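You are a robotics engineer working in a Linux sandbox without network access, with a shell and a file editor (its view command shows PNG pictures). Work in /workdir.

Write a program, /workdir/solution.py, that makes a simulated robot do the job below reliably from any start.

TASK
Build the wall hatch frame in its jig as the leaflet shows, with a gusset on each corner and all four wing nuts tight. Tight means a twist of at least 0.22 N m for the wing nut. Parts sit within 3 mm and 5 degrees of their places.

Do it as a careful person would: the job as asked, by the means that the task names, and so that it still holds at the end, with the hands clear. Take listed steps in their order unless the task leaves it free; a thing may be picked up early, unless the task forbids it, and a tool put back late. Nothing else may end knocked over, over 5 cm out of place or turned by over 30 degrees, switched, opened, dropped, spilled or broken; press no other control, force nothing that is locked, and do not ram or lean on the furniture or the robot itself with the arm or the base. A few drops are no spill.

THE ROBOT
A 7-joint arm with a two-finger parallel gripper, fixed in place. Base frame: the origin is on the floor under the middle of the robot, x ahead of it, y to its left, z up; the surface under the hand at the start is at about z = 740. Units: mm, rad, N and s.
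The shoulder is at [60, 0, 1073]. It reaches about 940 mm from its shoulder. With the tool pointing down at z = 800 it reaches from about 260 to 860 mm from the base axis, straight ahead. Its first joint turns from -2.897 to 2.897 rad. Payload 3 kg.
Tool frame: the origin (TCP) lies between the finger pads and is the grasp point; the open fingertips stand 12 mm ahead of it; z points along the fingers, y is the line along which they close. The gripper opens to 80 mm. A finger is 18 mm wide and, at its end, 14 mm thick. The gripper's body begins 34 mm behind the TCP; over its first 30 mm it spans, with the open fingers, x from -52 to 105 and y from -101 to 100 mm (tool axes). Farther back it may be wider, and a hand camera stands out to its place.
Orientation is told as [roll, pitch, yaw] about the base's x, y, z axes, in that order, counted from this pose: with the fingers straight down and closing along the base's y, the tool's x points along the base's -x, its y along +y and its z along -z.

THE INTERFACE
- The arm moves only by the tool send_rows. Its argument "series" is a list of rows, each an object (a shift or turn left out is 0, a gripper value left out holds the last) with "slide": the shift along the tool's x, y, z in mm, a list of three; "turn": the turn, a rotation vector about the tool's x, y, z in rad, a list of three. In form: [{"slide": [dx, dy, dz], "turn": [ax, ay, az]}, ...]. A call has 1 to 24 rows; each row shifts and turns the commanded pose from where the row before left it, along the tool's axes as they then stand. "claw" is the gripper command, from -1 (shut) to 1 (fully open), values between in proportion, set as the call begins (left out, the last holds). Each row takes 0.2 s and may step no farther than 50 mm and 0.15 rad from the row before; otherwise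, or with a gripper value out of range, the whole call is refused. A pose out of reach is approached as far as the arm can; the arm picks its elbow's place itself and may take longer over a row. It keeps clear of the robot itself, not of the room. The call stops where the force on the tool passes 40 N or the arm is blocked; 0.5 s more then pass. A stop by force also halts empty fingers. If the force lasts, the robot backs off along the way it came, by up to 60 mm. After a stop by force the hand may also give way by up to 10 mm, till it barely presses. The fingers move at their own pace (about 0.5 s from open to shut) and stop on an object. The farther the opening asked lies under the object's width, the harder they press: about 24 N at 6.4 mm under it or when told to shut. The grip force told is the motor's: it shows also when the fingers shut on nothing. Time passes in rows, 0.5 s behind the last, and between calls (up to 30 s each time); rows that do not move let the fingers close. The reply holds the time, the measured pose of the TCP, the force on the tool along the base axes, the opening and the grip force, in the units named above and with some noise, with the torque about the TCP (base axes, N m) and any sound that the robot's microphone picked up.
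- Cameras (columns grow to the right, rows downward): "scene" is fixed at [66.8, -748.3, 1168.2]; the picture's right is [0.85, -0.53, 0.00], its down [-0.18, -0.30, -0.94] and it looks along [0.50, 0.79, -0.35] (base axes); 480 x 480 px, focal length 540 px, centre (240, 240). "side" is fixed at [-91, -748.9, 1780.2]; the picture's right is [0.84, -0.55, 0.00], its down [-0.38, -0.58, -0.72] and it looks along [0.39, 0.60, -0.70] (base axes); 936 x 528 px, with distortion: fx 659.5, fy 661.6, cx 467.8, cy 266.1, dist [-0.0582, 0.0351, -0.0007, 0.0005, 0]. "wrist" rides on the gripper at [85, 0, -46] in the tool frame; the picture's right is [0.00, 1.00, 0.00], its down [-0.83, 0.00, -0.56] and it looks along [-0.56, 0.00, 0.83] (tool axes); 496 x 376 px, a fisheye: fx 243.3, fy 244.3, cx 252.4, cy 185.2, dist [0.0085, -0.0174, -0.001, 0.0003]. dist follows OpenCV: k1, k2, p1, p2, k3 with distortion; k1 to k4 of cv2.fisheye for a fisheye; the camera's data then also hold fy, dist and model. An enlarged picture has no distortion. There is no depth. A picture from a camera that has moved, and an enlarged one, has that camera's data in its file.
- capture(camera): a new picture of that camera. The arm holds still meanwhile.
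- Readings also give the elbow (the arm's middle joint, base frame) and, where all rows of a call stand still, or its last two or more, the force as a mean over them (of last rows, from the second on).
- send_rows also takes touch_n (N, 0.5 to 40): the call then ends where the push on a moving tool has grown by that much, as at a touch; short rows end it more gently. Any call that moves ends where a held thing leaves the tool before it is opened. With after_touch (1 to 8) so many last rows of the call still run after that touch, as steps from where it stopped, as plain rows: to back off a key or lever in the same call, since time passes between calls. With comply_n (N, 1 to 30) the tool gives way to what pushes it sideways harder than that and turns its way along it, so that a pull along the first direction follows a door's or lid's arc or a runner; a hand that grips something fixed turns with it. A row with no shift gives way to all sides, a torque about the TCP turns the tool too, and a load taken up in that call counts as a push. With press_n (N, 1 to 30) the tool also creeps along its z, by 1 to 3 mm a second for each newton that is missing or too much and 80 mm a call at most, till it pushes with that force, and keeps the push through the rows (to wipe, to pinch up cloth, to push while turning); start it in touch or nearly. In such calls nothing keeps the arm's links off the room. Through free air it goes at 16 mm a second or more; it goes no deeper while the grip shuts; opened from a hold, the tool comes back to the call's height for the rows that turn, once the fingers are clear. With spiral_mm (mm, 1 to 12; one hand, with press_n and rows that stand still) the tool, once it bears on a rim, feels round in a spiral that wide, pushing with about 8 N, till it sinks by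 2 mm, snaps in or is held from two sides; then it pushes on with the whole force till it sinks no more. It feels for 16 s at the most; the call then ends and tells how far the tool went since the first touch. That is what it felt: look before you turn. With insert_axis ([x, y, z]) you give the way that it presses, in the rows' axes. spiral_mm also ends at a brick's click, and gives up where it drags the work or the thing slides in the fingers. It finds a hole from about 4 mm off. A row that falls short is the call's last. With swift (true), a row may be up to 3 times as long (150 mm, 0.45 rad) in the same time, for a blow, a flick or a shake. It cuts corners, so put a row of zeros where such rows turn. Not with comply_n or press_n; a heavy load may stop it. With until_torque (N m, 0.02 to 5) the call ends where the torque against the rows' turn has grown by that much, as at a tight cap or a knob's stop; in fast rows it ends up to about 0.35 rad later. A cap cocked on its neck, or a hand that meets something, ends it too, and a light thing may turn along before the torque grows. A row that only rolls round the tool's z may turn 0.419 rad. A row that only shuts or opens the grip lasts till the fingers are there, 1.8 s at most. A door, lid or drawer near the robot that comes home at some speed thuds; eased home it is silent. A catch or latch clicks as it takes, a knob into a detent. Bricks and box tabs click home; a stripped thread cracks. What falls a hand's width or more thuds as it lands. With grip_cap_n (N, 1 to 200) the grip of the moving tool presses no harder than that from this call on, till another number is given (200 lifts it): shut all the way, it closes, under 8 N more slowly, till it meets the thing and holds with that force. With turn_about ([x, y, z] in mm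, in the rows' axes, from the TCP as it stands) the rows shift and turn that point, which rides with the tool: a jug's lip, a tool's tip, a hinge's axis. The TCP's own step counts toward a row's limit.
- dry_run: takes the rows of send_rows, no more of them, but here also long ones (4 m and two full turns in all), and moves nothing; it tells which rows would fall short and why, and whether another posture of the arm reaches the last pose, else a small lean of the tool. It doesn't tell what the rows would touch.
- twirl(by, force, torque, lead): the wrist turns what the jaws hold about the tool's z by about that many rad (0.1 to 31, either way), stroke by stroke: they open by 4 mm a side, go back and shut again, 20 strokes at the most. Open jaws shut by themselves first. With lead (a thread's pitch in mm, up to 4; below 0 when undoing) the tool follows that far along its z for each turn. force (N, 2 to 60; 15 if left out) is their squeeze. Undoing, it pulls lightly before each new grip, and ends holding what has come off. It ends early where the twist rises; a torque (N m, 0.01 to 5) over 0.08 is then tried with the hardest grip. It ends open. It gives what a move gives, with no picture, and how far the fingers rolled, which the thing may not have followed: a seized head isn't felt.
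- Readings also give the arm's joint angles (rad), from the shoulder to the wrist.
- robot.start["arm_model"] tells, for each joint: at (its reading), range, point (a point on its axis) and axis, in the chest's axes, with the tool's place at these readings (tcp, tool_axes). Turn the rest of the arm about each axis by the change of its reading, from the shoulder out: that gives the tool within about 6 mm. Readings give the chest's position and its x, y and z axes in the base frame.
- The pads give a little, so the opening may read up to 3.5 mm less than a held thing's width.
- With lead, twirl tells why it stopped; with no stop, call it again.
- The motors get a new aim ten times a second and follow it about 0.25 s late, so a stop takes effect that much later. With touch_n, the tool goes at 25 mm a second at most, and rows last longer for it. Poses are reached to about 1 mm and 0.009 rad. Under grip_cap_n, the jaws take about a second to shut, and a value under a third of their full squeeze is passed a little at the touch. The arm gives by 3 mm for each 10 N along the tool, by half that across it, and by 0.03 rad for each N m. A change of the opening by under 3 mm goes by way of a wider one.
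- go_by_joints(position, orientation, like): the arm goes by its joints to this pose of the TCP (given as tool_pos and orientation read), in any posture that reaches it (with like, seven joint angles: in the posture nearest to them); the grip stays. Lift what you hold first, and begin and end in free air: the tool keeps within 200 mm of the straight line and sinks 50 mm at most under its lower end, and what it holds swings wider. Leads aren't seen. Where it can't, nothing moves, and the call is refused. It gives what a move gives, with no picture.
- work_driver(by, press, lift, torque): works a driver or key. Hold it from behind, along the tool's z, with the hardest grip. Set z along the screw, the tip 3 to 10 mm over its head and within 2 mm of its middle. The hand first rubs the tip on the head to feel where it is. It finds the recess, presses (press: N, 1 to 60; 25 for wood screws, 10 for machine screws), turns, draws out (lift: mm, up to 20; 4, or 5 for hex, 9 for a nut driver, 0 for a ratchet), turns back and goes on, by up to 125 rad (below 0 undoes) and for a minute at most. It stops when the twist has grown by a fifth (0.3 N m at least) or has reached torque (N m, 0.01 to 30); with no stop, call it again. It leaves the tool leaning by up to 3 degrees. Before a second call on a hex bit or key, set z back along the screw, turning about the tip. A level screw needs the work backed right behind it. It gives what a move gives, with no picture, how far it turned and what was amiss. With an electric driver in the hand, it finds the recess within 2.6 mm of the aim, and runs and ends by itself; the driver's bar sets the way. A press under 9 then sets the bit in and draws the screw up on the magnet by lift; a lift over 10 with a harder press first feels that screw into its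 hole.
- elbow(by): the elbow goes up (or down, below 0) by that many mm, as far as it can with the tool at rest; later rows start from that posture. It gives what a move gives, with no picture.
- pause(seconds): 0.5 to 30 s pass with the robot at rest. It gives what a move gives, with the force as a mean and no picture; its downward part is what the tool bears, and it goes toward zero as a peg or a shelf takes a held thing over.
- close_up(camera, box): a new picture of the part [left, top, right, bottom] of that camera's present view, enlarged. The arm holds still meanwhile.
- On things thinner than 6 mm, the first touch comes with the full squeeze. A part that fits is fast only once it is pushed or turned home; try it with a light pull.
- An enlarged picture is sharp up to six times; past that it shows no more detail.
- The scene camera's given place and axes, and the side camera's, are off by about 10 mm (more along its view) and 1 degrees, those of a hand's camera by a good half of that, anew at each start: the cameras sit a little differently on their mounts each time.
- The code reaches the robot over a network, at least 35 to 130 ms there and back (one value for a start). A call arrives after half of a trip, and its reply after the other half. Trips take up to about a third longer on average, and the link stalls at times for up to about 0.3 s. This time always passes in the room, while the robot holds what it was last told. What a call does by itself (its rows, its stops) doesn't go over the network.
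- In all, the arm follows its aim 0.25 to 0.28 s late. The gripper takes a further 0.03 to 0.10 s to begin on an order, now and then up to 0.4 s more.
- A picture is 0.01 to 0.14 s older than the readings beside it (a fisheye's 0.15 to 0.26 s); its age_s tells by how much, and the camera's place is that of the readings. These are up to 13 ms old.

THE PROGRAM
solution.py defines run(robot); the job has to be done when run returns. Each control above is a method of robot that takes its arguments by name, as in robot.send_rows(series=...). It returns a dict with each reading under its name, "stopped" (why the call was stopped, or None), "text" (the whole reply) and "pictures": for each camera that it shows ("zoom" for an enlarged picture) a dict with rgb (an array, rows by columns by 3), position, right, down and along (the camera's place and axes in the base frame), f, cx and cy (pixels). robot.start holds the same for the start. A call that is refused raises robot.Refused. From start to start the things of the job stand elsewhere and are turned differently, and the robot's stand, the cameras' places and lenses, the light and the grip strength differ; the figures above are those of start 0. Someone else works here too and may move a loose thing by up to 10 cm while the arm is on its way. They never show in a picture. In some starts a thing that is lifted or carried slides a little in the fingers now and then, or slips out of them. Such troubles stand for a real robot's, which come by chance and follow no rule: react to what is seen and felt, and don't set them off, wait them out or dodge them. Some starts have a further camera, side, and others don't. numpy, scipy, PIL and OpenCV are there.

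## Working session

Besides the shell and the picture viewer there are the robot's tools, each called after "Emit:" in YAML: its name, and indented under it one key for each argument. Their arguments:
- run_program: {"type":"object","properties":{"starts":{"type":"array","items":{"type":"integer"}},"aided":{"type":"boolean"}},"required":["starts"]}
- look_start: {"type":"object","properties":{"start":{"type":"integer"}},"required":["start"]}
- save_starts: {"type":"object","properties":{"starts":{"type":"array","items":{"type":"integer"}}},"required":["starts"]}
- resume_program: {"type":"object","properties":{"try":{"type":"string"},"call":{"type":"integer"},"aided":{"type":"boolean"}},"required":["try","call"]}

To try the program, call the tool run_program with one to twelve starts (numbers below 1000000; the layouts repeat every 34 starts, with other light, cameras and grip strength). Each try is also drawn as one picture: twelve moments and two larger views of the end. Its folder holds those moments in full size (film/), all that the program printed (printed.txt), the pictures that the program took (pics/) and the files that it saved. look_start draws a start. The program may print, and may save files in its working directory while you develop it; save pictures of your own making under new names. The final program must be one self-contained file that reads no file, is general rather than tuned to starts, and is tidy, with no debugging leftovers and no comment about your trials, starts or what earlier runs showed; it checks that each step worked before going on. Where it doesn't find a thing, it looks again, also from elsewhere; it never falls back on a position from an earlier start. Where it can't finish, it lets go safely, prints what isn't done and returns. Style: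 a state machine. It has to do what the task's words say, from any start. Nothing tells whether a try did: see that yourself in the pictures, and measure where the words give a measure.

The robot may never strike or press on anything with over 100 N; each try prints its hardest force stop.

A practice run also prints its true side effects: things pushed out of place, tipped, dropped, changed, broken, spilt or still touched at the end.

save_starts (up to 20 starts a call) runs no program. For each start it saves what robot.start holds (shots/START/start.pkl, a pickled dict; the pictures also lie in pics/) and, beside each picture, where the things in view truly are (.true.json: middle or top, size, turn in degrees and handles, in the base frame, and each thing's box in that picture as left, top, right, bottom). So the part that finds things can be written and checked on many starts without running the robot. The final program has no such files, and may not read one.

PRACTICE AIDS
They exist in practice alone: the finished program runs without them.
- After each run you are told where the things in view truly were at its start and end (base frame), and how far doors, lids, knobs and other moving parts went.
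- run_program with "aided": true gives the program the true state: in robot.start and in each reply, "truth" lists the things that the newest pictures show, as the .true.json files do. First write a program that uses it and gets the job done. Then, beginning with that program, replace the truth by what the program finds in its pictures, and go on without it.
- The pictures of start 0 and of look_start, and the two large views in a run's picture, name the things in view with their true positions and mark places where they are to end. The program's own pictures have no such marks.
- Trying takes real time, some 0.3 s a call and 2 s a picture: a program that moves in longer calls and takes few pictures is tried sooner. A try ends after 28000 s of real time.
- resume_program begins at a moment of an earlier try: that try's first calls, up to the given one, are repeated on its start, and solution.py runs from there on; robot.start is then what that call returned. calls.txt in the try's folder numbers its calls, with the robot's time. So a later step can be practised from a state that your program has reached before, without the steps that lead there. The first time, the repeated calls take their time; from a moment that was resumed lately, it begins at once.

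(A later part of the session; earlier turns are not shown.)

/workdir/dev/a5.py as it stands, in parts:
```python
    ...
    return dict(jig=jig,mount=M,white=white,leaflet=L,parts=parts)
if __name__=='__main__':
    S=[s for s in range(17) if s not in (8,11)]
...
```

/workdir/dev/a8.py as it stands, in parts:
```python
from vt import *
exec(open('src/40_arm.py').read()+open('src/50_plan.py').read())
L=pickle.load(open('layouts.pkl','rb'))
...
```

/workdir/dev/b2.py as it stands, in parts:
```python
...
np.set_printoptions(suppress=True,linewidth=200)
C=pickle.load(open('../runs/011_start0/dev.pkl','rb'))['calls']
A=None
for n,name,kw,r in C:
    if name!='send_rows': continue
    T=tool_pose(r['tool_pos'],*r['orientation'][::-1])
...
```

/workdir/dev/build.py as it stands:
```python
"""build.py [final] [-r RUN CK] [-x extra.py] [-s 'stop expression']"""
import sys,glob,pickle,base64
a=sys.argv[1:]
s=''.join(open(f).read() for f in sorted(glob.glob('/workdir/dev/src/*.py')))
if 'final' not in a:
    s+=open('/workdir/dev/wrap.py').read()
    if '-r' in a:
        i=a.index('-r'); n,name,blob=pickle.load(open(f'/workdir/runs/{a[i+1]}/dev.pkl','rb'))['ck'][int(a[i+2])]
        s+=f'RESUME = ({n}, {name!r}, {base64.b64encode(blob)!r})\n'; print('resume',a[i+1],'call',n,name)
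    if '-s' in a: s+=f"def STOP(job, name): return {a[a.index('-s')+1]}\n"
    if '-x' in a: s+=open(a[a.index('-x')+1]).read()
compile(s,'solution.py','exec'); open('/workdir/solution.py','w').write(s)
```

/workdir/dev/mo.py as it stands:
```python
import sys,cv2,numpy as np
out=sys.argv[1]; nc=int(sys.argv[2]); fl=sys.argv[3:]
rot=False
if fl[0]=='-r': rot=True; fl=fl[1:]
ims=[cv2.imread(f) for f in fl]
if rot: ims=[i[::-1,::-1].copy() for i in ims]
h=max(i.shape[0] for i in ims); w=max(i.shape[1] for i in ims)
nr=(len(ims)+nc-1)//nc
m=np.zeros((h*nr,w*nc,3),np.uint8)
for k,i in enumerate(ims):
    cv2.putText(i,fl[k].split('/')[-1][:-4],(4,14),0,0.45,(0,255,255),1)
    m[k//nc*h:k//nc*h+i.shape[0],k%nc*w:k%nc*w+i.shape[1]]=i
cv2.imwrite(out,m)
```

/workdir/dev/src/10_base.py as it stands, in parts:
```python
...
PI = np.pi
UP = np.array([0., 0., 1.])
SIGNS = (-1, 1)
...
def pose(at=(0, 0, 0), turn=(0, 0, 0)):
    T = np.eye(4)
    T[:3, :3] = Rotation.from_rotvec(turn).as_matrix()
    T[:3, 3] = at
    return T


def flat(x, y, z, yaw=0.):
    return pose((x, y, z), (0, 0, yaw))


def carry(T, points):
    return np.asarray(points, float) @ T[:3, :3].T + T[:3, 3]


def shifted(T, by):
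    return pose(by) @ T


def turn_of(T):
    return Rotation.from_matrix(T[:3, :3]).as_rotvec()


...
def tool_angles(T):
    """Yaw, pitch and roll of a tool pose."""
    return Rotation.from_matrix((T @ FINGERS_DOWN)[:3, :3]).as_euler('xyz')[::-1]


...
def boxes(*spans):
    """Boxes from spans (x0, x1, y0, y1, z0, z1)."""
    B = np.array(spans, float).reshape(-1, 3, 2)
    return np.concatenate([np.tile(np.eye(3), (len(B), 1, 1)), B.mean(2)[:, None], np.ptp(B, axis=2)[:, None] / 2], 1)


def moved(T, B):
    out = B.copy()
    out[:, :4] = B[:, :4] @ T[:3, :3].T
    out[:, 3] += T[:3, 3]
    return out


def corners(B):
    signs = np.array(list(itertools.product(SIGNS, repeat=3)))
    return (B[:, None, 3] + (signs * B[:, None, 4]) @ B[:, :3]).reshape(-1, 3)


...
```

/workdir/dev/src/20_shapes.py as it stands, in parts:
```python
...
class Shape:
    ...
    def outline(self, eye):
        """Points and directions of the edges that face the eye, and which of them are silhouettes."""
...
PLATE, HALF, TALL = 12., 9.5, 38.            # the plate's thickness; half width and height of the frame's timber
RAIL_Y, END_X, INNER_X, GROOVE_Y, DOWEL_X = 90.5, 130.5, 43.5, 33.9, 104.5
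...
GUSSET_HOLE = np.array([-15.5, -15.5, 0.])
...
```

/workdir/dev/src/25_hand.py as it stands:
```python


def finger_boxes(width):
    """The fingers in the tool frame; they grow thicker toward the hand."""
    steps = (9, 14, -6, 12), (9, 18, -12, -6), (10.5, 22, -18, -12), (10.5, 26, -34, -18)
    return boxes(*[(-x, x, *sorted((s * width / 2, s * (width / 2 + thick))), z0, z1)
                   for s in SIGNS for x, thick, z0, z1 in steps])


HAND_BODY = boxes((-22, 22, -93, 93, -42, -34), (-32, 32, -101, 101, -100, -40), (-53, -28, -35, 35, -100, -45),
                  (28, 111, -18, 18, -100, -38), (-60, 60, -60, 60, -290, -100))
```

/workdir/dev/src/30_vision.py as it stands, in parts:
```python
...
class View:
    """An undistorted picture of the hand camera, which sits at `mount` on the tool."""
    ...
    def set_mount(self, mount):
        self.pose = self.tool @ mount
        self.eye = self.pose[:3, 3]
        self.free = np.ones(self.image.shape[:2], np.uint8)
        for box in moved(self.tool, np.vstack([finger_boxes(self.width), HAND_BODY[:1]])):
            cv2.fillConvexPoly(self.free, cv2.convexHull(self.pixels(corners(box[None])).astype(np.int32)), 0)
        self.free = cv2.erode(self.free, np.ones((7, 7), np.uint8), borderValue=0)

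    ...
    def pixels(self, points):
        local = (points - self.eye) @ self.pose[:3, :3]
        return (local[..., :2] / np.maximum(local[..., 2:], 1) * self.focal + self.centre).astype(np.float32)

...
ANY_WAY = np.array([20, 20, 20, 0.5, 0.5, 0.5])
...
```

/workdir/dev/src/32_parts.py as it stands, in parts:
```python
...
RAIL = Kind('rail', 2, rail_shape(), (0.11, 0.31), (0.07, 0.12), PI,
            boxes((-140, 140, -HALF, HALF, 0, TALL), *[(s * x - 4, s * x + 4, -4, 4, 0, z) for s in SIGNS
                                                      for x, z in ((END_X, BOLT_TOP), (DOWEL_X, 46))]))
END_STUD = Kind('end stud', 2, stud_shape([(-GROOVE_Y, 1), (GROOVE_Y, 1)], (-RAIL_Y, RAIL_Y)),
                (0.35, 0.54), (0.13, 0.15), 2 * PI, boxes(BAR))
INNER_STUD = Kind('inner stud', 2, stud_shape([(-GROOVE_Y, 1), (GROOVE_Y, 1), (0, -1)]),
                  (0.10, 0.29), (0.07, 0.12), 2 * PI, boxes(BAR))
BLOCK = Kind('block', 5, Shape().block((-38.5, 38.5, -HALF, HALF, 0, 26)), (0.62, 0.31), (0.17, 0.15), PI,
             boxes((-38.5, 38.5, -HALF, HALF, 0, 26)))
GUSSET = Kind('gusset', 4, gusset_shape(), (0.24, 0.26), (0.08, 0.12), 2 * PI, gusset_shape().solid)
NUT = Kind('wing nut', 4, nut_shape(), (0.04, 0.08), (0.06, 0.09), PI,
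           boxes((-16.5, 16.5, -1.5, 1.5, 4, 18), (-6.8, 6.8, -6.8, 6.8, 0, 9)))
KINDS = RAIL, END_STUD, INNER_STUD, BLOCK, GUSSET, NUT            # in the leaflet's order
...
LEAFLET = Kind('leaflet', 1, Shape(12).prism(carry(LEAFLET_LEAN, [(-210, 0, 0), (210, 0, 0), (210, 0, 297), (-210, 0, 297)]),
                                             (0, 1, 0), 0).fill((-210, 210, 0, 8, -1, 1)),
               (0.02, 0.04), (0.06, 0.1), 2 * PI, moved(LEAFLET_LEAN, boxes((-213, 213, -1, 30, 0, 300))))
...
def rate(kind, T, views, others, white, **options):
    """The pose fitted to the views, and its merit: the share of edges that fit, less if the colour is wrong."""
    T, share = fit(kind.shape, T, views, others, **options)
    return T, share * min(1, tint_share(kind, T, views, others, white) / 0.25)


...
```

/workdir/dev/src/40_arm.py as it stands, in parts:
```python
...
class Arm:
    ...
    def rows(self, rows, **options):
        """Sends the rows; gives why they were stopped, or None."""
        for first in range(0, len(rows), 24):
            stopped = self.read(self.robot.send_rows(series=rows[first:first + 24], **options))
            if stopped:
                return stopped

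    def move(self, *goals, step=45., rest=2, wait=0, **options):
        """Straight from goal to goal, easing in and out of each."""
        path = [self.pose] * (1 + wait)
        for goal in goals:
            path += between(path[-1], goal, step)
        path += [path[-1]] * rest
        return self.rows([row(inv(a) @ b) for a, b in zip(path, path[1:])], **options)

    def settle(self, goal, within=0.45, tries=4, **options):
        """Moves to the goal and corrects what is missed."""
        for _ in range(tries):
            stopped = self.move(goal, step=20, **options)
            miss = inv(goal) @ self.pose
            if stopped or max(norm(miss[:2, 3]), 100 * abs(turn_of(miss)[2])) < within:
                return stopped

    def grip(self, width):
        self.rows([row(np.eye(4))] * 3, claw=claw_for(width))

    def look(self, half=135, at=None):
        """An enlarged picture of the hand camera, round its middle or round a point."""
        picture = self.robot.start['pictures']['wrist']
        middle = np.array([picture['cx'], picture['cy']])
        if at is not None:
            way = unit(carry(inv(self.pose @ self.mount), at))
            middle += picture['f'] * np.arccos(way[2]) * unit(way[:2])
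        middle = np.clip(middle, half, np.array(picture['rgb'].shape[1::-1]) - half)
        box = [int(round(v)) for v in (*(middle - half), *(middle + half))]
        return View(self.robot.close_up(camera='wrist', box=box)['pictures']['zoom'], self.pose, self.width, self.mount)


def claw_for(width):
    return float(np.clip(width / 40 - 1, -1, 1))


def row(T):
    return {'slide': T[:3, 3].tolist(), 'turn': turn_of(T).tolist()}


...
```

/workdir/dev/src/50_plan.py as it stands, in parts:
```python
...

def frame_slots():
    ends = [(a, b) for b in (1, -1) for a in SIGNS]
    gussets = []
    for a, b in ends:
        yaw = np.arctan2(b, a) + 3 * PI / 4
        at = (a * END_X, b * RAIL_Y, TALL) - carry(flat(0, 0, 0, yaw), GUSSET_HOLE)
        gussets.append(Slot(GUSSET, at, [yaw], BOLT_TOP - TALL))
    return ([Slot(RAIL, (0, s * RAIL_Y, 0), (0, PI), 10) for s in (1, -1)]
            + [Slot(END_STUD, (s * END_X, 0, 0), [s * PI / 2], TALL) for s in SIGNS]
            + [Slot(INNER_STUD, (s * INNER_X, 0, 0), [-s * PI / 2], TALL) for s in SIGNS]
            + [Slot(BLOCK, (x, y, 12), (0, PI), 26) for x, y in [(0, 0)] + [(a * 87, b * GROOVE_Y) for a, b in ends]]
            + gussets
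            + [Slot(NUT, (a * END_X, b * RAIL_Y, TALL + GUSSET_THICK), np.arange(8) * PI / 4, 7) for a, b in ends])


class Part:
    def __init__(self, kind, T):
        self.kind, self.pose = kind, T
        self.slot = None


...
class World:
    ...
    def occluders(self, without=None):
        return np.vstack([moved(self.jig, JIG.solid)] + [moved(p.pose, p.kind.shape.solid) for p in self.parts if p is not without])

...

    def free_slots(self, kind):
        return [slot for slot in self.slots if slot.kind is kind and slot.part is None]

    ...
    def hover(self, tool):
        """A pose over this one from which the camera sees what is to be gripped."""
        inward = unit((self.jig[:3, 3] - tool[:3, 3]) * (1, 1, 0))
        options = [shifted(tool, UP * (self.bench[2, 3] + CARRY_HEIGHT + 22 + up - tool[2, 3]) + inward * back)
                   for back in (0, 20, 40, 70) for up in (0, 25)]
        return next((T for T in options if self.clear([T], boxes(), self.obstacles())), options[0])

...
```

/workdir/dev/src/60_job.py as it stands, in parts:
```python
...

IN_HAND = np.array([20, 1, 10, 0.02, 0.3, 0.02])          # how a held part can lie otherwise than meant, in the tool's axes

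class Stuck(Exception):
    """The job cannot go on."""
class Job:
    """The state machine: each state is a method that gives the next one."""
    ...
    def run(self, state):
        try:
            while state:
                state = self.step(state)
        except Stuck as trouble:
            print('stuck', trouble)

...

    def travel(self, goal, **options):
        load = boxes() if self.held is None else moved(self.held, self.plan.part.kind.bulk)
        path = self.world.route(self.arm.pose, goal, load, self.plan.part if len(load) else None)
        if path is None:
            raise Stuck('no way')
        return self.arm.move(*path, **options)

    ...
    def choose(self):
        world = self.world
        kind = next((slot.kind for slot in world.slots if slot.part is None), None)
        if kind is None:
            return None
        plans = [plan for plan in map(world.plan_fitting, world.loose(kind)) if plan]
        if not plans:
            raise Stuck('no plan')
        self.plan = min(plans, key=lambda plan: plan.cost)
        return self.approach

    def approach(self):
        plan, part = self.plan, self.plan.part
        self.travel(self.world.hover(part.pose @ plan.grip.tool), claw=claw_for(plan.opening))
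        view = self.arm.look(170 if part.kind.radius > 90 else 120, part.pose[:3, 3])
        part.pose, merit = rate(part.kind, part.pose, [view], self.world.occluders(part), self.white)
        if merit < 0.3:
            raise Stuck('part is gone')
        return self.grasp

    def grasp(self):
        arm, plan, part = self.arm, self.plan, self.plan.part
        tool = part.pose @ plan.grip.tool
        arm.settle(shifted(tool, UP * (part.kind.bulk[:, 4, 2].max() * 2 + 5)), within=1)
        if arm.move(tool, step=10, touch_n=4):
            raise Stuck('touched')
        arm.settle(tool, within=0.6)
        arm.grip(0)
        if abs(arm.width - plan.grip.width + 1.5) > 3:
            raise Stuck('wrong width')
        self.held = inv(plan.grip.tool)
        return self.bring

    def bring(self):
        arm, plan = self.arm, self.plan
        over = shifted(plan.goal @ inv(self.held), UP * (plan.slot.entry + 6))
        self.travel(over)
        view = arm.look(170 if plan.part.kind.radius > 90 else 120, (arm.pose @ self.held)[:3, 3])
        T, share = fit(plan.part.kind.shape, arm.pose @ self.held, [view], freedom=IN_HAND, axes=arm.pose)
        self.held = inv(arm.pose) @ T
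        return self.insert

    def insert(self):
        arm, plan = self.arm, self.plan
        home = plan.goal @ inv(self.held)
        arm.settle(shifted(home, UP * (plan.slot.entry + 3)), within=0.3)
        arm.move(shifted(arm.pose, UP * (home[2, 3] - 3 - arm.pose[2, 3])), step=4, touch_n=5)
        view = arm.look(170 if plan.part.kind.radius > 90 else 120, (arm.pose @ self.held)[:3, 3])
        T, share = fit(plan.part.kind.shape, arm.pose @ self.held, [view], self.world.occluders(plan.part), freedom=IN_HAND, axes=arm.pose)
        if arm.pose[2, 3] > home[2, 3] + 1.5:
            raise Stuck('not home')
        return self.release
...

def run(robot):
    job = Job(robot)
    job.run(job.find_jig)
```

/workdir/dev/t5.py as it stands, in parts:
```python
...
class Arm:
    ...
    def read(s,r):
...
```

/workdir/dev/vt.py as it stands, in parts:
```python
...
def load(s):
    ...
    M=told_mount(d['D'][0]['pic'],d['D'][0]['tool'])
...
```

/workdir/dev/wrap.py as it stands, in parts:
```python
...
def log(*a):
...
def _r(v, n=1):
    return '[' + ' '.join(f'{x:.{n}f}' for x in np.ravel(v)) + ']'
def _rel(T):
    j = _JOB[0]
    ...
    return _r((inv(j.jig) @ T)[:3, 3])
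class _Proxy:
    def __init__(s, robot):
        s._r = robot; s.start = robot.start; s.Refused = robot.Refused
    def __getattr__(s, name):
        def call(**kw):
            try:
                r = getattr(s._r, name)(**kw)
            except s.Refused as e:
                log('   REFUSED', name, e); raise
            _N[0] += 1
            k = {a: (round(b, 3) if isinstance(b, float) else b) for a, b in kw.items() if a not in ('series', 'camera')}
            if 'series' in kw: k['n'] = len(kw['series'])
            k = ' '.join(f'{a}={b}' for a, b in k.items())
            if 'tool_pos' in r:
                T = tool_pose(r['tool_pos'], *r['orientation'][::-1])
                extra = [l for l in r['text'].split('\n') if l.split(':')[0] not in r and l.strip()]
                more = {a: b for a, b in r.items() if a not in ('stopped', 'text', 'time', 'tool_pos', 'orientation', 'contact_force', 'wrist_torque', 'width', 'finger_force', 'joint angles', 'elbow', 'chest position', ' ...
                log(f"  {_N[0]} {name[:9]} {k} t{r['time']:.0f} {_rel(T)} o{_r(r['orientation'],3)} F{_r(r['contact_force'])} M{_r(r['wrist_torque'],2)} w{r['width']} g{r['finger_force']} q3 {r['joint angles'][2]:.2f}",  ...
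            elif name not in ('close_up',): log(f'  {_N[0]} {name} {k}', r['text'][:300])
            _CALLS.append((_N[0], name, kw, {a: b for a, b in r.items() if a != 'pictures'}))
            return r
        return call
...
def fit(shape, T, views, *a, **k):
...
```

```bash
cd /workdir/dev; python3 - <<'E'
p='wrap.py'; s=open(p).read()
s=s.replace("'pictures', 'truth')}","'pictures', 'truth', 'mean force') and 'joints allow' not in a}")
s=s.replace("extra = [l for l in r['text'].split('\\n') if l.split(':')[0] not in r and l.strip()]","extra = [l for l in r['text'].split('\\n') if l.split(':')[0] not in r and l.strip() and l != r['stopped']]\n                st = (r['stopped'] or '').replace('stopped in ', '').replace('the force on the tool changed by as much as was asked', 'TOUCH').split('; the commanded')[0]")
s=s.replace("""r['stopped'] or '', *extra""","st, *extra").replace("{name[:9]} {k}","{name.replace('send_rows', '')} {k}").replace("{_r(r['contact_force'])}","{_r(r.get('mean force', r['contact_force']))}").replace(" g{r['finger_force']}","")
s=s.replace("o{_r(r['orientation'],3)}","o{_ang(T)}").replace("class _Proxy:","def _ang(T):\n    j = _JOB[0]; a = tool_angles(T if j is None or j.jig is None else inv(j.jig) @ T)\n    return _r(a[::-1], 3)\nclass _Proxy:")
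s=s.replace("f'{x:.{n}f}' for x","f'{x:.{n}f}'.replace('0.', '.', abs(x) < .95) for x")
open(p,'w').write(s)
E
for s in 1 2; do tail -12 ../runs/011_start$s/log.txt | sed 's/ *{.*//; s/stopped in/S/; s/: the force.*//; s/send_rows//'; done; python3 mo.py m.png 3 $(ls ../runs/011_start0/pics/*zoom.png | tail -1) $(ls ../runs/011_start1/pics/*zoom.png | tail -1) $(ls ../runs/011_start2/pics/*zoom.png | tail -1)
```

```text
  48  n=3 t98 [-195.8 -14.1 18.3] o[-0.002 0.003 0.740] F[0.3 0.0 0.1] M[0.00 -0.04 0.03] w34.9 g0.0 q3 -0.07
  49  claw=-1.0 n=3 t99 [-196.0 -15.2 18.1] o[-0.007 -0.003 0.740] F[0.2 0.6 -0.4] M[0.00 -0.02 -0.01] w18.9 g20.8 q3 -0.08
11: bring @49 
  50  n=22 t104 [0.5 90.6 44.7] o[0.000 -0.003 2.351] F[0.0 -0.2 -1.5] M[0.00 -0.02 0.02] w18.9 g21.2 q3 0.12
   fit rail view 51 share 0.93 moved [0.12 0.30 0.09] [0.001 0.001 -0.002] at [0.33 90.26 14.79] 3.135
12: insert @51 
  52  n=3 t106 [0.5 90.6 42.7] o[0.000 -0.004 2.360] F[-0.2 0.2 -0.8] M[-0.02 0.00 0.00] w18.9 g20.3 q3 0.12
  53  n=3 t107 [-0.2 90.8 43.5] o[0.000 -0.004 2.360] F[0.5 0.1 -2.2] M[0.00 0.04 -0.01] w18.9 g20.9 q3 0.12
  54  n=3 t108 [0.7 90.6 42.8] o[-0.005 0.002 2.351] F[0.1 -0.5 -1.0] M[0.02 0.00 -0.01] w18.9 g20.7 q3 0.11
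  55  n=3 t110 [-0.2 90.8 42.5] o[-0.005 0.002 2.360] F[0.2 0.3 -0.9] M[-0.01 0.00 0.00] w18.9 g21.3 q3 0.12
  56  touch_n=5 n=7 t111 [-0.1 90.8 35.7] o[-0.005 0.002 2.360] F[-0.6 0.4 -0.8] M[-0.02 -0.01 0.02] w18.9 g21.1 q3 0.12 S row 4
   fit rail view 57 share 0.95 moved [-0.38 0.12 0.14] [0.001 0.016 0.002] at [0.22 90.49 5.93] -3.138
  33  n=3 t71 [-215.2 -29.8 23.8] o[0.002 -0.002 0.819] F[0.0 0.1 0.9] M[0.01 -0.02 -0.03] w27.3 g0.0 q3 0.04
  34  claw=-1.0 n=3 t72 [-215.2 -29.7 23.6] o[0.002 -0.002 0.819] F[-0.2 1.0 0.4] M[-0.09 0.12 0.01] w18.5 g32.2 q3 0.04
5: bring @34 
  35  n=22 t77 [1.0 90.3 53.1] o[-0.002 0.004 2.363] F[0.1 0.0 -1.6] M[0.01 0.03 -0.02] w18.5 g33.1 q3 0.25
   fit rail view 36 share 0.91 moved [-0.12 0.25 0.07] [-0.001 0.000 0.001] at [1.27 90.11 17.17] -3.134
6: insert @36 
  37  n=3 t79 [-0.8 90.0 48.1] o[0.007 0.000 2.354] F[0.0 0.3 -0.9] M[0.00 0.01 -0.02] w18.5 g32.8 q3 0.25
  38  n=3 t80 [-0.3 92.1 49.3] o[-0.005 -0.003 2.354] F[0.8 -0.2 -1.1] M[-0.04 0.03 -0.01] w18.5 g32.8 q3 0.25
  39  n=3 t81 [-0.7 90.7 48.5] o[0.007 0.000 2.354] F[-0.4 0.9 -1.4] M[0.02 0.01 0.04] w18.5 g33.4 q3 0.25
  40  n=3 t82 [0.7 91.1 49.1] o[0.000 0.003 2.354] F[-0.1 0.5 -1.6] M[-0.01 0.01 0.00] w18.5 g33.3 q3 0.25
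  41  touch_n=5 n=8 t84 [-0.7 90.8 38.9] o[-0.002 0.009 2.355] F[-0.2 -0.3 -0.4] M[-0.02 0.01 0.01] w18.5 g33.2 q3 0.24 S row 6
   fit rail view 42 share 0.93 moved [0.07 -0.00 0.05] [0.000 -0.002 -0.000] at [-0.32 90.67 3.02] 3.141
```

View /workdir/dev/m.png

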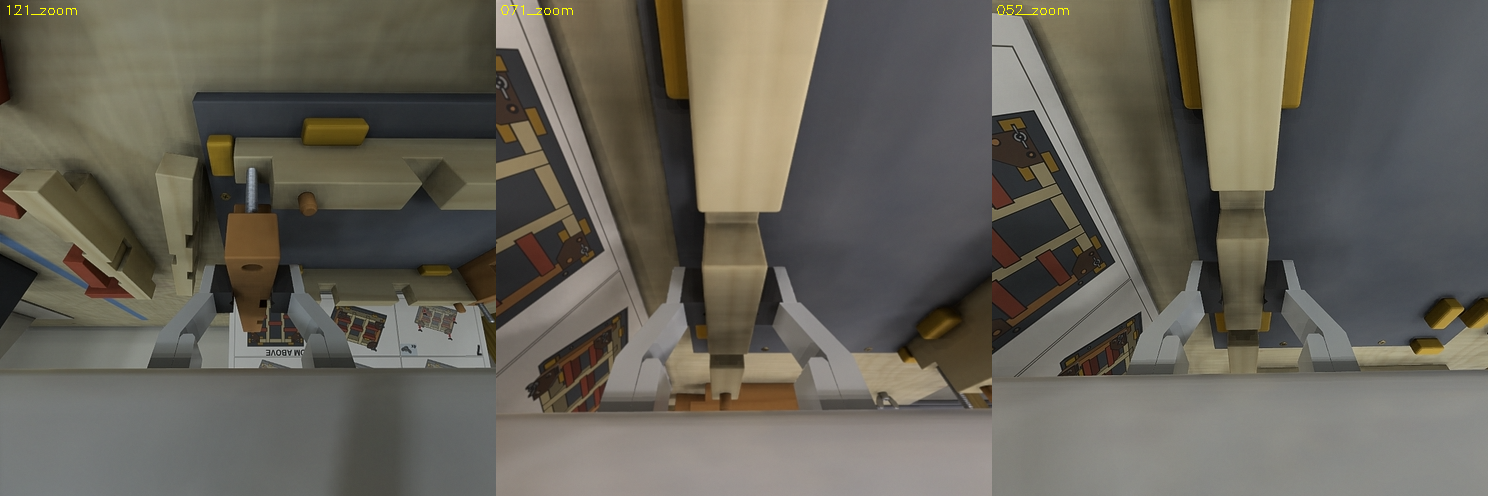

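```bash
cd /workdir/dev; cat > x1.py <<'E'
def TEST(job):
    arm, plan = job.arm, job.plan
    home = plan.goal @ inv(job.held)
    def see():
        view = arm.look(150, (arm.pose @ job.held)[:3, 3])
        fit(plan.part.kind.shape, arm.pose @ job.held, [view], job.world.occluders(plan.part), freedom=IN_HAND, axes=arm.pose)
    log('home', _rel(home))
    arm.settle(shifted(home, UP * (plan.slot.entry + 2)), within=0.7)
    down = (-UP @ arm.pose[:3, :3]).tolist()
    arm.rows([row(np.eye(4))] * 3, press_n=12, spiral_mm=3, insert_axis=down); see()
    arm.rows([row(np.eye(4))] * 3, press_n=12, spiral_mm=3, insert_axis=down); see()
    arm.rows([row(np.eye(4))] * 8, press_n=12, insert_axis=down); see()
    print('\n'.join(_LOG))
E
python3 build.py -r 011_start0 24 -x x1.py
```

```text
resume 011_start0 call 95 insert
```

Emit:
resume_program:
  try: "011_start0"
  call: 95

```text
start 0: the program ran to its end; ended at 167 s after 0 calls; force stops 0; side effects: hf end1 is still touched; picture: runs/012_start0/film.png
truly, at the start (base frame, mm): notched rail middle [544.0, 304.0, 768.0], turned -4.0 degrees; drilled end stud middle [595.0, 405.0, 759.0], turned 0.0 degrees; grooved inner stud middle [584.0, -96.0, 759.0], turned 168.0 degrees; notched rail middle [608.0, 358.0, 768.0], turned 179.0 degrees; drilled end stud middle [681.0, 512.0, 759.0], turned 48.0 degrees; grooved inner stud middle [597.0, -167.0, 759.0], turned -3.0 degrees; short blocking piece middle [428.0, -152.0, 753.0], turned -35.0 degrees; short blocking piece middle [554.0, -302.0, 753.0], turned 1.0 degrees; short blocking piece middle [725.0, -229.0, 753.0], turned 90.0 degrees; short blocking piece middle [512.0, -234.0, 753.0], turned 55.0 degrees; short blocking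 piece middle [652.0, -224.0, 753.0], turned -11.0 degrees; corner gusset middle [431.0, 239.0, 746.0], turned 83.0 degrees; corner gusset middle [375.0, 424.0, 746.0], turned -21.0 degrees; corner gusset middle [419.0, 90.0, 746.0], turned -98.0 degrees; corner gusset middle [384.0, -7.0, 746.0], turned -92.0 degrees; wing nut middle [513.0, 500.0, 749.0], turned 22.0 degrees
truly, at the end (base frame, mm): notched rail middle [671.0, 95.0, 781.0], turned 90.0 degrees; drilled end stud middle [581.0, 226.0, 771.0], turned 180.0 degrees; grooved inner stud middle [584.0, -96.0, 759.0], turned 168.0 degrees; notched rail middle [489.0, 95.0, 780.0], turned -90.0 degrees; drilled end stud middle [581.0, -37.0, 811.0], turned 0.0 degrees; grooved inner stud middle [597.0, -167.0, 759.0], turned -3.0 degrees; short blocking piece middle [428.0, -152.0, 753.0], turned -35.0 degrees; short blocking piece middle [554.0, -302.0, 753.0], turned 1.0 degrees; short blocking piece middle [725.0, -229.0, 753.0], turned 90.0 degrees; short blocking piece middle [512.0, -234.0, 753.0], turned 55.0 degrees; short blocking piece middle [652.0, -224.0, 753.0], turned -11.0 degrees; corner gusset middle [431.0, 239.0, 746.0], turned 83.0 degrees; corner gusset middle [375.0, 424.0, 746.0], turned -21.0 degrees; corner gusset middle [419.0, 90.0, 746.0], turned -98.0 degrees; corner gusset middle [384.0, -7.0, 746.0], turned -92.0 degrees; wing nut middle [513.0, 500.0, 749.0], turned 22.0 degrees
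Traceback (most recent call last):
  File "solution.py", line 1106, in run
    if TEST: TEST(job)
             ~~~~^^^^^
  File "solution.py", line 1123, in TEST
    log('home', _rel(home))
                ~~~~^^^^^^
  File "solution.py", line 1028, in _rel
    return _r((inv(j.jig) @ T)[:3, 3])
  File "solution.py", line 1024, in _r
    return '[' + ' '.join(f'{x:.{n}f}'.replace('0.', '.', abs(x) < .95) for x in np.ravel(v)) + ']'
                 ~~~~~~~~^^^^^^^^^^^^^^^^^^^^^^^^^^^^^^^^^^^^^^^^^^^^^^^^^^^^^^^^^^^^^^^^^^^^
  File "solution.py", line 1024, in <genexpr>
    return '[' + ' '.join(f'{x:.{n}f}'.replace('0.', '.', abs(x) < .95) for x in np.ravel(v)) + ']'
                          ~~~~~~~~~~~~~~~~~~~~^^^^^^^^^^^^^^^^^^^^^^^^^
TypeError: 'numpy.bool' object cannot be interpreted as an integer

calls 95 real 0
```

```bash
cd /workdir/dev; sed -i "s/'.', abs(x) < .95)/'.', int(abs(x) < .95))/" wrap.py; cat > x1.py <<'E'
def TEST(job):
    arm, plan = job.arm, job.plan
    def see():
        view = arm.look(150, (arm.pose @ job.held)[:3, 3])
        T, _ = fit(plan.part.kind.shape, arm.pose @ job.held, [view], job.world.occluders(plan.part), freedom=IN_HAND, axes=arm.pose)
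        job.held = inv(arm.pose) @ T
    for off in ((0, 0, 0), (1.5, 1.5, 0), (0, 0, 0), (-1.5, 0, 0.01)):
        home = plan.goal @ flat(off[0], off[1], 0, off[2]) @ inv(job.held)
        log('home', _rel(home), off)
        arm.settle(shifted(home, UP * (plan.slot.entry + 2)), within=0.7, tries=2)
        down = (-UP @ arm.pose[:3, :3]).tolist()
        arm.rows([row(np.eye(4))] * 3, press_n=12, spiral_mm=3, insert_axis=down); see()
        arm.rows([row(np.eye(4))] * 3, press_n=12, spiral_mm=3, insert_axis=down); see()
        arm.move(shifted(arm.pose, UP * (home[2, 3] + 44 - arm.pose[2, 3])), step=5, comply_n=2); see()
    print('\n'.join(_LOG))
E
sed -i "s/if a not in ('series', 'camera')/if a not in ('series', 'camera', 'insert_axis')/" wrap.py
python3 build.py -r 011_start0 24 -x x1.py
```

```text
resume 011_start0 call 95 insert
```

Emit:
resume_program:
  try: "011_start0"
  call: 95

```text
start 0: the program ran to its end; ended at 254 s after 31 calls; force stops 0; side effects: hf end1 is still touched; picture: runs/013_start0/film.png
truly, at the start (base frame, mm): notched rail middle [544.0, 304.0, 768.0], turned -4.0 degrees; drilled end stud middle [595.0, 405.0, 759.0], turned 0.0 degrees; grooved inner stud middle [584.0, -96.0, 759.0], turned 168.0 degrees; notched rail middle [608.0, 358.0, 768.0], turned 179.0 degrees; drilled end stud middle [681.0, 512.0, 759.0], turned 48.0 degrees; grooved inner stud middle [597.0, -167.0, 759.0], turned -3.0 degrees; short blocking piece middle [428.0, -152.0, 753.0], turned -35.0 degrees; short blocking piece middle [554.0, -302.0, 753.0], turned 1.0 degrees; short blocking piece middle [725.0, -229.0, 753.0], turned 90.0 degrees; short blocking piece middle [512.0, -234.0, 753.0], turned 55.0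 degrees; short blocking piece middle [652.0, -224.0, 753.0], turned -11.0 degrees; corner gusset middle [431.0, 239.0, 746.0], turned 83.0 degrees; corner gusset middle [375.0, 424.0, 746.0], turned -21.0 degrees; corner gusset middle [419.0, 90.0, 746.0], turned -98.0 degrees; corner gusset middle [384.0, -7.0, 746.0], turned -92.0 degrees; wing nut middle [513.0, 500.0, 749.0], turned 22.0 degrees
truly, at the end (base frame, mm): notched rail middle [671.0, 95.0, 780.0], turned 90.0 degrees; drilled end stud middle [580.0, 226.0, 771.0], turned 180.0 degrees; grooved inner stud middle [584.0, -96.0, 759.0], turned 168.0 degrees; notched rail middle [490.0, 95.0, 780.0], turned -90.0 degrees; drilled end stud middle [581.0, -37.0, 812.0], turned 0.0 degrees; grooved inner stud middle [597.0, -167.0, 759.0], turned -3.0 degrees; short blocking piece middle [428.0, -152.0, 753.0], turned -35.0 degrees; short blocking piece middle [554.0, -302.0, 753.0], turned 1.0 degrees; short blocking piece middle [725.0, -229.0, 753.0], turned 90.0 degrees; short blocking piece middle [512.0, -234.0, 753.0], turned 55.0 degrees; short blocking piece middle [652.0, -224.0, 753.0], turned -11.0 degrees; corner gusset middle [431.0, 239.0, 746.0], turned 83.0 degrees; corner gusset middle [375.0, 424.0, 746.0], turned -21.0 degrees; corner gusset middle [419.0, 90.0, 746.0], turned -98.0 degrees; corner gusset middle [384.0, -7.0, 746.0], turned -92.0 degrees; wing nut middle [513.0, 500.0, 749.0], turned 22.0 degrees
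0 -.1 .1] M[-.01 -.22 .00] w18.4 q3 0.07  
  114  press_n=12 spiral_mm=3 n=3 t227 [130.5 -56.8 34.6] o[-.000 -.188 1.571] F[1.2 -.1 5.3] M[-.03 -.02 .03] w18.4 q3 0.04 row 3: it sank and bears again, or is held from two sides {'the tool went since the first touch': [1.2, 0.7, -18.1], 'stopped in row 3': 'it sank and bears again, or is held from two sides; the commanded pose is now the measured one'}
   fit end stud view 115 share 0.48 moved [-1.67 -.09 .77] [-.001 -.000 .003] at [130.44 -2.04 4.26] 1.571
  116  press_n=12 spiral_mm=3 n=3 t233 [131.4 -58.5 34.8] o[.005 -.195 1.564] F[-1.0 .4 7.0] M[-.04 .00 .02] w18.4 q3 0.06 row 3: it sank and bears again, or is held from two sides {'the tool went since the first touch': [-1.8, -1.0, 0.0], 'stopped in row 3': 'it sank and bears again, or is held from two sides; the commanded pose is now the measured one'}
   fit end stud view 117 share 0.51 moved [-2.57 .03 -.06] [-.000 .004 -.002] at [131.48 -6.10 4.87] 1.563
  118  comply_n=2 n=11 t236 [131.5 -58.8 72.8] o[.005 -.195 1.564] F[-.4 -.1 -.7] M[-.01 .01 .01] w18.4 q3 0.02  
   fit end stud view 119 share 0.50 moved [3.89 -.16 -1.27] [.001 -.042 .003] at [131.76 -2.56 41.44] 1.566
home [130.9 -57.6 31.5] (-1.5, 0, 0.01)
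  120  n=3 t237 [131.4 -57.2 71.3] o[.006 -.194 1.573] F[-.1 .3 -.5] M[.02 .03 -.02] w18.4 q3 0.03  
  121  press_n=12 spiral_mm=3 n=3 t246 [130.2 -58.7 34.6] o[-.002 -.208 1.569] F[-.2 .5 4.5] M[-.02 .02 .01] w18.4 q3 0.04 row 3: it sank and bears again, or is held from two sides {'the tool went since the first touch': [-1.8, 1.0, 0.1], 'stopped in row 3': 'it sank and bears again, or is held from two sides; the commanded pose is now the measured one'}
   fit end stud view 122 share 0.86 moved [-.04 .03 -3.02] [-.000 .011 -.002] at [130.45 -2.06 0.96] 1.568
  123  press_n=12 spiral_mm=3 n=3 t251 [131.4 -56.6 34.3] o[.010 -.213 1.562] F[.2 .8 7.4] M[.00 .02 .01] w18.4 q3 0.08 row 3: it sank and bears again, or is held from two sides {'the tool went since the first touch': [1.6, -1.5, 0.0], 'stopped in row 3': 'it sank and bears again, or is held from two sides; the commanded pose is now the measured one'}
   fit end stud view 124 share 0.84 moved [-2.58 -.01 -.03] [-.000 .017 -.001] at [131.50 -2.37 .88] 1.563
  125  comply_n=2 n=12 t254 [132.7 -56.7 75.3] o[.009 -.211 1.562] F[-.1 -.3 -.4] M[.00 .00 .04] w18.4 q3 0.06  
   fit end stud view 126 share 0.80 moved [4.75 .05 -.57] [.001 -.021 .005] at [132.83 2.20 41.15] 1.567
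calls 126 real 106
```

```bash
cd /workdir/dev; head -24 ../runs/013_start0/log.txt | cut -c1-150; cat > rv.py <<'E'
"""rv.py RUN n n ... : the views of these calls with the fits drawn"""
import pickle,glob,time,json,sys,io,zlib
exec(''.join(open(f).read() for f in sorted(glob.glob('/workdir/dev/src/*.py'))))
from PIL import Image
np.set_printoptions(suppress=True,linewidth=200,precision=3)
KN={k.name:k for k in (*KINDS,LEAFLET)}
class Run:
    def __init__(s,name):
        s.dir=f'/workdir/runs/{name}'; s.d=pickle.load(open(s.dir+'/dev.pkl','rb'))
        pics=sorted(glob.glob(s.dir+'/pics/*_zoom.png'),key=lambda f:int(f.split('/')[-1].split('_')[0]))[-len(s.d['views']):]
        s.views={v['n']:(v,p) for v,p in zip(s.d['views'],pics)}
    def view(s,n,mount=None):
        v,p=s.views[n]; V=View(dict(rgb=np.array(Image.open(p).convert('RGB')),f=v['f'],cx=v['c'][0],cy=v['c'][1]),v['tool'],v['width'],v['mount'] if mount is None else mount); V.n=n; return V
    def job(s,k=None):
        class U(pickle.Unpickler):
            def persistent_load(u,p): return {'k':lambda:KN[p[1]],'r':lambda:None,'n':lambda:None,'c':lambda:globals()[p[1]]}[p[0]]()
        j=Job.__new__(Job); j.__dict__.update(U(io.BytesIO(zlib.decompress(s.d['last'] if k is None else s.d['ck'][k][2]))).load()); return j
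    def job_at(s,n): return s.job(max(i for i,c in enumerate(s.d['ck']) if c[0]<n))
def draw(v,items,scale=1,gain=1.3,dim=True):
    im=cv2.resize(np.clip((v.image-12)[...,::-1]*gain,0,255).astype(np.uint8),None,fx=scale,fy=scale,interpolation=cv2.INTER_CUBIC)
    if dim: m=cv2.resize(v.free,None,fx=scale,fy=scale)==0; im[m]=im[m]*0.75
    for (sh,T),col in zip(items,itertools.cycle([(0,255,0),(255,0,255),(255,255,0)])):
        P=carry(T,sh.outline(carry(inv(T),v.eye))[0])
        for u in (v.pixels(P)+.5)*scale-.5:
            if abs(u).max()<5000: cv2.circle(im,tuple(np.round(u*8).astype(int)),8,col,-1,cv2.LINE_AA,3)
    cv2.putText(im,str(getattr(v,'n','')),(4,14),0,.5,(0,255,255),1)
    return im
def sheet(ims,cols=3,out='/workdir/dev/m.png'):
    ims=ims+[np.zeros_like(ims[0])]*(-len(ims)%min(cols,len(ims))); cols=min(cols,len(ims))
    cv2.imwrite(out,np.vstack([np.hstack(ims[i:i+cols]) for i in range(0,len(ims),cols)]))
if __name__=='__main__':
    R=Run(sys.argv[1]); ns=[int(a) for a in sys.argv[2:]]
    sheet([draw(R.view(n),[(KN[k].shape,T) for m,k,T in R.d['fits'] if m==n and k in KN][-3:]) for n in ns],3 if len(ns)!=4 else 2)
E
python3 rv.py 013_start0 115 122 126
```

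```text
home [130.3 -58.9 37.0] (0, 0, 0)
  96  n=3 t168 [129.2 -59.6 77.4] o[-.000 -.255 1.562] F[.3 -.4 -.2] M[.01 .03 -.06] w18.4 q3 0.05  
  97  n=3 t170 [129.5 -58.2 76.4] o[.005 -.246 1.569] F[.1 -.5 -.8] M[-.02 .06 -.07] w18.4 q3 0.07  
  98  press_n=12 spiral_mm=3 n=3 t180 [130.9 -56.7 37.1] o[.005 -.292 1.576] F[.5 -.4 5.3] M[-.03 -.13 -.02] w18.4 q3 0.16 row 3: it sank and bears ag
   fit end stud view 99 share 0.61 moved [-3.08 .14 2.61] [.001 -.007 -.005] at [130.35 .53 5.12] 1.574
  100  press_n=12 spiral_mm=3 n=3 t186 [131.3 -58.9 36.9] o[.012 -.298 1.565] F[-1.2 1.3 7.5] M[-.03 .05 .01] w18.4 q3 0.18 row 3: it sank and bears a
   fit end stud view 101 share 0.59 moved [-1.32 .03 1.57] [-.000 .001 -.001] at [131.03 -2.89 6.77] 1.565
  102  comply_n=2 n=12 t189 [131.1 -59.3 81.0] o[.012 -.298 1.565] F[.1 -.3 -.3] M[-.04 .03 .00] w18.4 q3 0.19  
   fit end stud view 103 share 0.51 moved [4.71 -.08 -.68] [-.000 -.020 .006] at [130.93 1.45 50.44] 1.570
home [128.8 -56.8 34.9] (1.5, 1.5, 0)
  104  n=3 t191 [129.2 -56.0 74.5] o[-.000 -.229 1.569] F[-.0 .0 -.8] M[.02 .05 .01] w18.4 q3 0.03  
  105  n=3 t192 [128.7 -56.6 74.3] o[-.000 -.229 1.568] F[-.2 -.1 -.7] M[-.02 .03 -.05] w18.4 q3 0.03  
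  106  press_n=12 spiral_mm=3 n=3 t203 [132.5 -54.8 68.1] o[-.003 -.232 1.590] F[1.7 -.3 7.1] M[-.02 .00 -.17] w18.4 q3 0.06 row 3: it sank and bears 
   fit end stud view 107 share 0.55 moved [-.30 .06 2.16] [-.000 .010 -.003] at [131.50 3.48 35.76] 1.588
  108  press_n=12 spiral_mm=3 n=3 t212 [128.9 -52.6 66.8] o[-.011 -.239 1.590] F[1.1 .9 7.2] M[-.06 -.01 -.25] w18.5 q3 0.03 row 3: it sank and bears 
   fit end stud view 109 share 0.63 moved [.90 .11 2.25] [.001 -.003 -.003] at [128.10 6.80 37.13] 1.584
  110  comply_n=2 n=6 t214 [128.3 -51.9 78.6] o[-.011 -.239 1.592] F[.4 -1.3 -1.1] M[-.04 .03 -.21] w18.5 q3 0.01  
   fit end stud view 111 share 0.65 moved [-1.48 .01 1.41] [.001 -.001 .000] at [127.39 6.01 50.33] 1.586
home [130.8 -57.7 28.7] (0, 0, 0)
  112  n=3 t215 [129.6 -56.9 69.1] o[-.000 -.243 1.578] F[2.3 -.7 -.1] M[.00 -.16 -.06] w18.4 q3 0.07  
  113  n=3 t216 [130.5 -58.2 67.9] o[.003 -.229 1.580] F[3.0 -.1 .1] M[-.01 -.22 .00] w18.4 q3 0.07  
  114  press_n=12 spiral_mm=3 n=3 t227 [130.5 -56.8 34.6] o[-.000 -.188 1.571] F[1.2 -.1 5.3] M[-.03 -.02 .03] w18.4 q3 0.04 row 3: it sank and bears 
   fit end stud view 115 share 0.48 moved [-1.67 -.09 .77] [-.001 -.000 .003] at [130.44 -2.04 4.26] 1.571
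  116  press_n=12 spiral_mm=3 n=3 t233 [131.4 -58.5 34.8] o[.005 -.195 1.564] F[-1.0 .4 7.0] M[-.04 .00 .02] w18.4 q3 0.06 row 3: it sank and bears ag
```

View /workdir/dev/m.png

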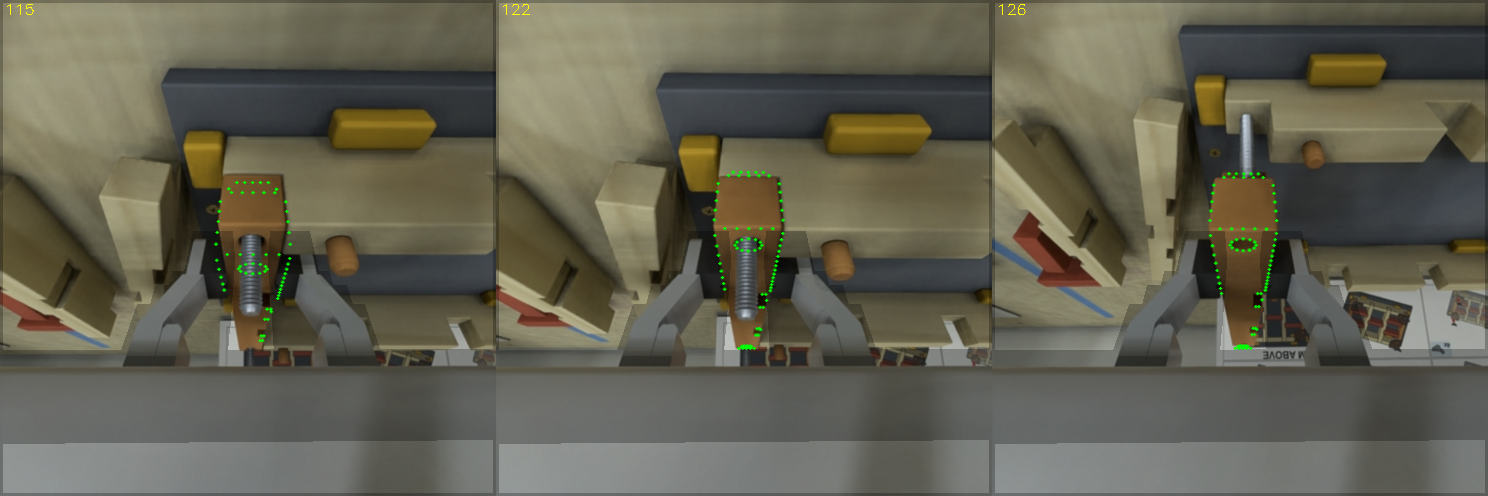

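```bash
cd /workdir/dev; python3 - <<'E'
import re
p='src/30_vision.py'; s=open(p).read()
s=s.replace("""        for box in moved(self.tool, np.vstack([finger_boxes(self.width), HAND_BODY[:1]])):
            cv2.fillConvexPoly(self.free, cv2.convexHull(self.pixels(corners(box[None])).astype(np.int32)), 0)
""","""        for box in moved(self.tool, np.vstack([finger_boxes(self.width), PALM])):
            cv2.fillConvexPoly(self.free, cv2.convexHull(self.pixels(corners(box[None])).astype(np.int32)), 0)
""")
open(p,'w').write(s)
p='src/25_hand.py'; s=open(p).read()
s+="PALM = boxes((-22, 22, -93, 93, -42, -34), (-32, 32, -101, 101, -100, -42))          # what the hand camera sees of it\n"
open(p,'w').write(s)

p='src/40_arm.py'; s=open(p).read()
a=s.index("    def settle("); b=s.index("    def grip(")
s=s[:a]+'''    def settle(self, goal, within, lever=30., tries=8):
        """Moves to the goal and corrects what is missed, till a point `lever` from the TCP is that near on the level."""
        self.move(goal, step=20)
        for attempt in range(tries):
            miss, turn = (goal - self.pose)[:3, 3], turn_of(goal @ inv(self.pose))
            if norm(miss[:2]) + lever * abs(turn[2]) < within * (1 + attempt / 8) and abs(miss[2]) < 1:
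                break
            self.move(shifted(pose(self.pose[:3, 3], 0.7 * turn) @ shifted(self.pose, -self.pose[:3, 3]), 0.7 * miss))

    def lower(self, z, **options):
        """Straight down or up to that height."""
        return self.move(shifted(self.pose, UP * (z - self.pose[2, 3])), **options)

'''+s[b:]
s=s.replace("""        middle = np.clip(middle, half, np.array(picture['rgb'].shape[1::-1]) - half)
""","""        middle = np.clip(middle, half, np.array(picture['rgb'].shape[1::-1]) - half)
        if at is not None:
            middle[1] = min(middle[1], max(half, picture['cy'] + 85 - half))         # the palm hides the rest
""")
open(p,'w').write(s)

p='src/50_plan.py'; s=open(p).read()
s=s.replace("[-s * PI / 2], TALL) for s in SIGNS]","[-s * PI / 2], 19) for s in SIGNS]")
s=s.replace('''    def free_slots(self''','''    def seat(self, T, kind):
        """The pose T in the frame, moved as far as the parts that it joins lie off their own places."""
        ends, offsets = carry(T, JOINTS[kind]), []
        for end in ends:
            mates = [p for p in self.parts if p.slot and p.kind in MATES[kind]]
            mate = min(mates, key=lambda p: norm(np.maximum(abs(carry(inv(p.pose), end)[:2]) - (p.kind.radius, 0), 0)), default=None)
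            offsets.append(carry(mate.pose @ inv(mate.meant), end) - end if mate else np.zeros(3))
        along, (first, last) = ends[-1] - ends[0], offsets
        turn = np.cross(along, last - first)[2] / (along @ along + 1)
        return pose(ends.mean(0) + (first + last) / 2 * (1, 1, 0), turn * UP) @ shifted(T, -ends.mean(0))

    def free_slots(self''')
s=s.replace("        self.slot = None\n","        self.slot = self.meant = None\n")
s=s.replace('''def frame_slots():''','''MATES = {RAIL: (), END_STUD: (RAIL,), INNER_STUD: (RAIL,), BLOCK: (END_STUD, INNER_STUD), GUSSET: (RAIL,), NUT: (RAIL,)}
JOINTS = {kind: [(-x, 0, 0), (x, 0, 0)] for kind, x in ((RAIL, 87), (END_STUD, RAIL_Y), (INNER_STUD, RAIL_Y), (BLOCK, 38.5), (NUT, 0))}
JOINTS[GUSSET] = [GUSSET_HOLE] * 2


def frame_slots():''')
open(p,'w').write(s)

p='src/60_job.py'; s=open(p).read()
a=s.index("    def approach("); b=s.index("def run(robot)")
s=s[:a]+'''    def approach(self):
        plan, part = self.plan, self.plan.part
        self.travel(self.world.hover(part.pose @ plan.grip.tool), claw=claw_for(plan.opening))
        part.pose, merit = rate(part.kind, part.pose, [self.look_at(part.pose)], self.world.occluders(part), self.white)
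        if merit < 0.3:
            raise Stuck('part is gone')
        return self.grasp

    def grasp(self):
        arm, plan, part = self.arm, self.plan, self.plan.part
        tool = part.pose @ plan.grip.tool
        arm.settle(shifted(tool, UP * (part.kind.bulk[:, 4, 2].max() * 2 + 5)), 1.5)
        if arm.move(tool, step=10, touch_n=4):
            raise Stuck('touched')
        arm.settle(tool, 1.2)
        arm.grip(0)
        if abs(arm.width - plan.grip.width + 1) > 3:
            raise Stuck('wrong width')
        part.pose, share = fit(part.kind.shape, part.pose, [self.look_in_hand()])
        self.held = inv(arm.pose) @ part.pose
        return self.bring

    def bring(self):
        plan = self.plan
        self.travel(shifted(plan.goal @ inv(self.held), UP * (max(plan.slot.entry, TALL * (plan.part.kind is INNER_STUD)) + 6)))
        self.attempt = 0
        return self.enter

    def enter(self):
        arm, plan, kind = self.arm, self.plan, self.plan.part.kind
        view = self.look_in_hand()
        fit(kind.shape, arm.pose @ self.held, [view], freedom=IN_HAND, axes=arm.pose)
        T, share = fit(kind.shape, arm.pose @ self.held, [view], freedom=FIRM, axes=arm.pose)
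        self.held = inv(arm.pose) @ T
        home = self.world.seat(plan.goal, kind) @ inv(self.held)
        arm.settle(shifted(home, UP * (plan.slot.entry + 2.5)), 0.55, lever=JOINTS[kind][-1][0])
        arm.lower(home[2, 3] + plan.slot.entry - 6, step=2, touch_n=3)
        if arm.pose[2, 3] < home[2, 3] + plan.slot.entry - 3:
            return self.press
        self.attempt += 1
        if self.attempt > 5:
            raise Stuck('does not enter')
        arm.lower(home[2, 3] + plan.slot.entry + 3)
        return self.enter

    def press(self):
        arm, plan = self.arm, self.plan
        home = plan.goal @ inv(self.held)
        for _ in range(3):
            arm.lower(home[2, 3] - 2, step=3, touch_n=10, comply_n=2)
            if arm.pose[2, 3] < home[2, 3] + 1.5:
                break
        return self.release

    def release(self):
        arm, plan, part = self.arm, self.plan, self.plan.part
        arm.grip(plan.grip.width + 9)
        self.held = None
        part.pose, part.meant, part.slot, plan.slot.part = plan.goal, plan.goal, plan.slot, part
        arm.move(shifted(arm.pose, 60 * UP))
        view = self.look_at(part.pose)
        fit(part.kind.shape, part.pose, [view], self.world.occluders(part), freedom=ANY_WAY)
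        part.pose, share = fit(part.kind.shape, part.pose, [view], self.world.occluders(part))
        return self.choose


'''+s[b:]
s=s.replace('''    def travel(''','''    def look_at(self, T):
        return self.arm.look(170 if self.plan.part.kind.radius > 90 else 110, T[:3, 3])

    def look_in_hand(self):
        return self.arm.look(135 if self.plan.part.kind.radius > 30 else 90, self.arm.pose[:3, 3])

    def travel(''')
s=s.replace("IN_HAND = ","FIRM = np.array([2, 1, 0.2, 0.02, 0.05, 0.02])\nIN_HAND = ")
s=s.replace("""        if not plans:
            raise Stuck('no plan')
""","""        if kind is NUT:
            return None
        if not plans:
            raise Stuck('no plan')
""")
open(p,'w').write(s)
E
python3 build.py
```

```text
(no output)
```

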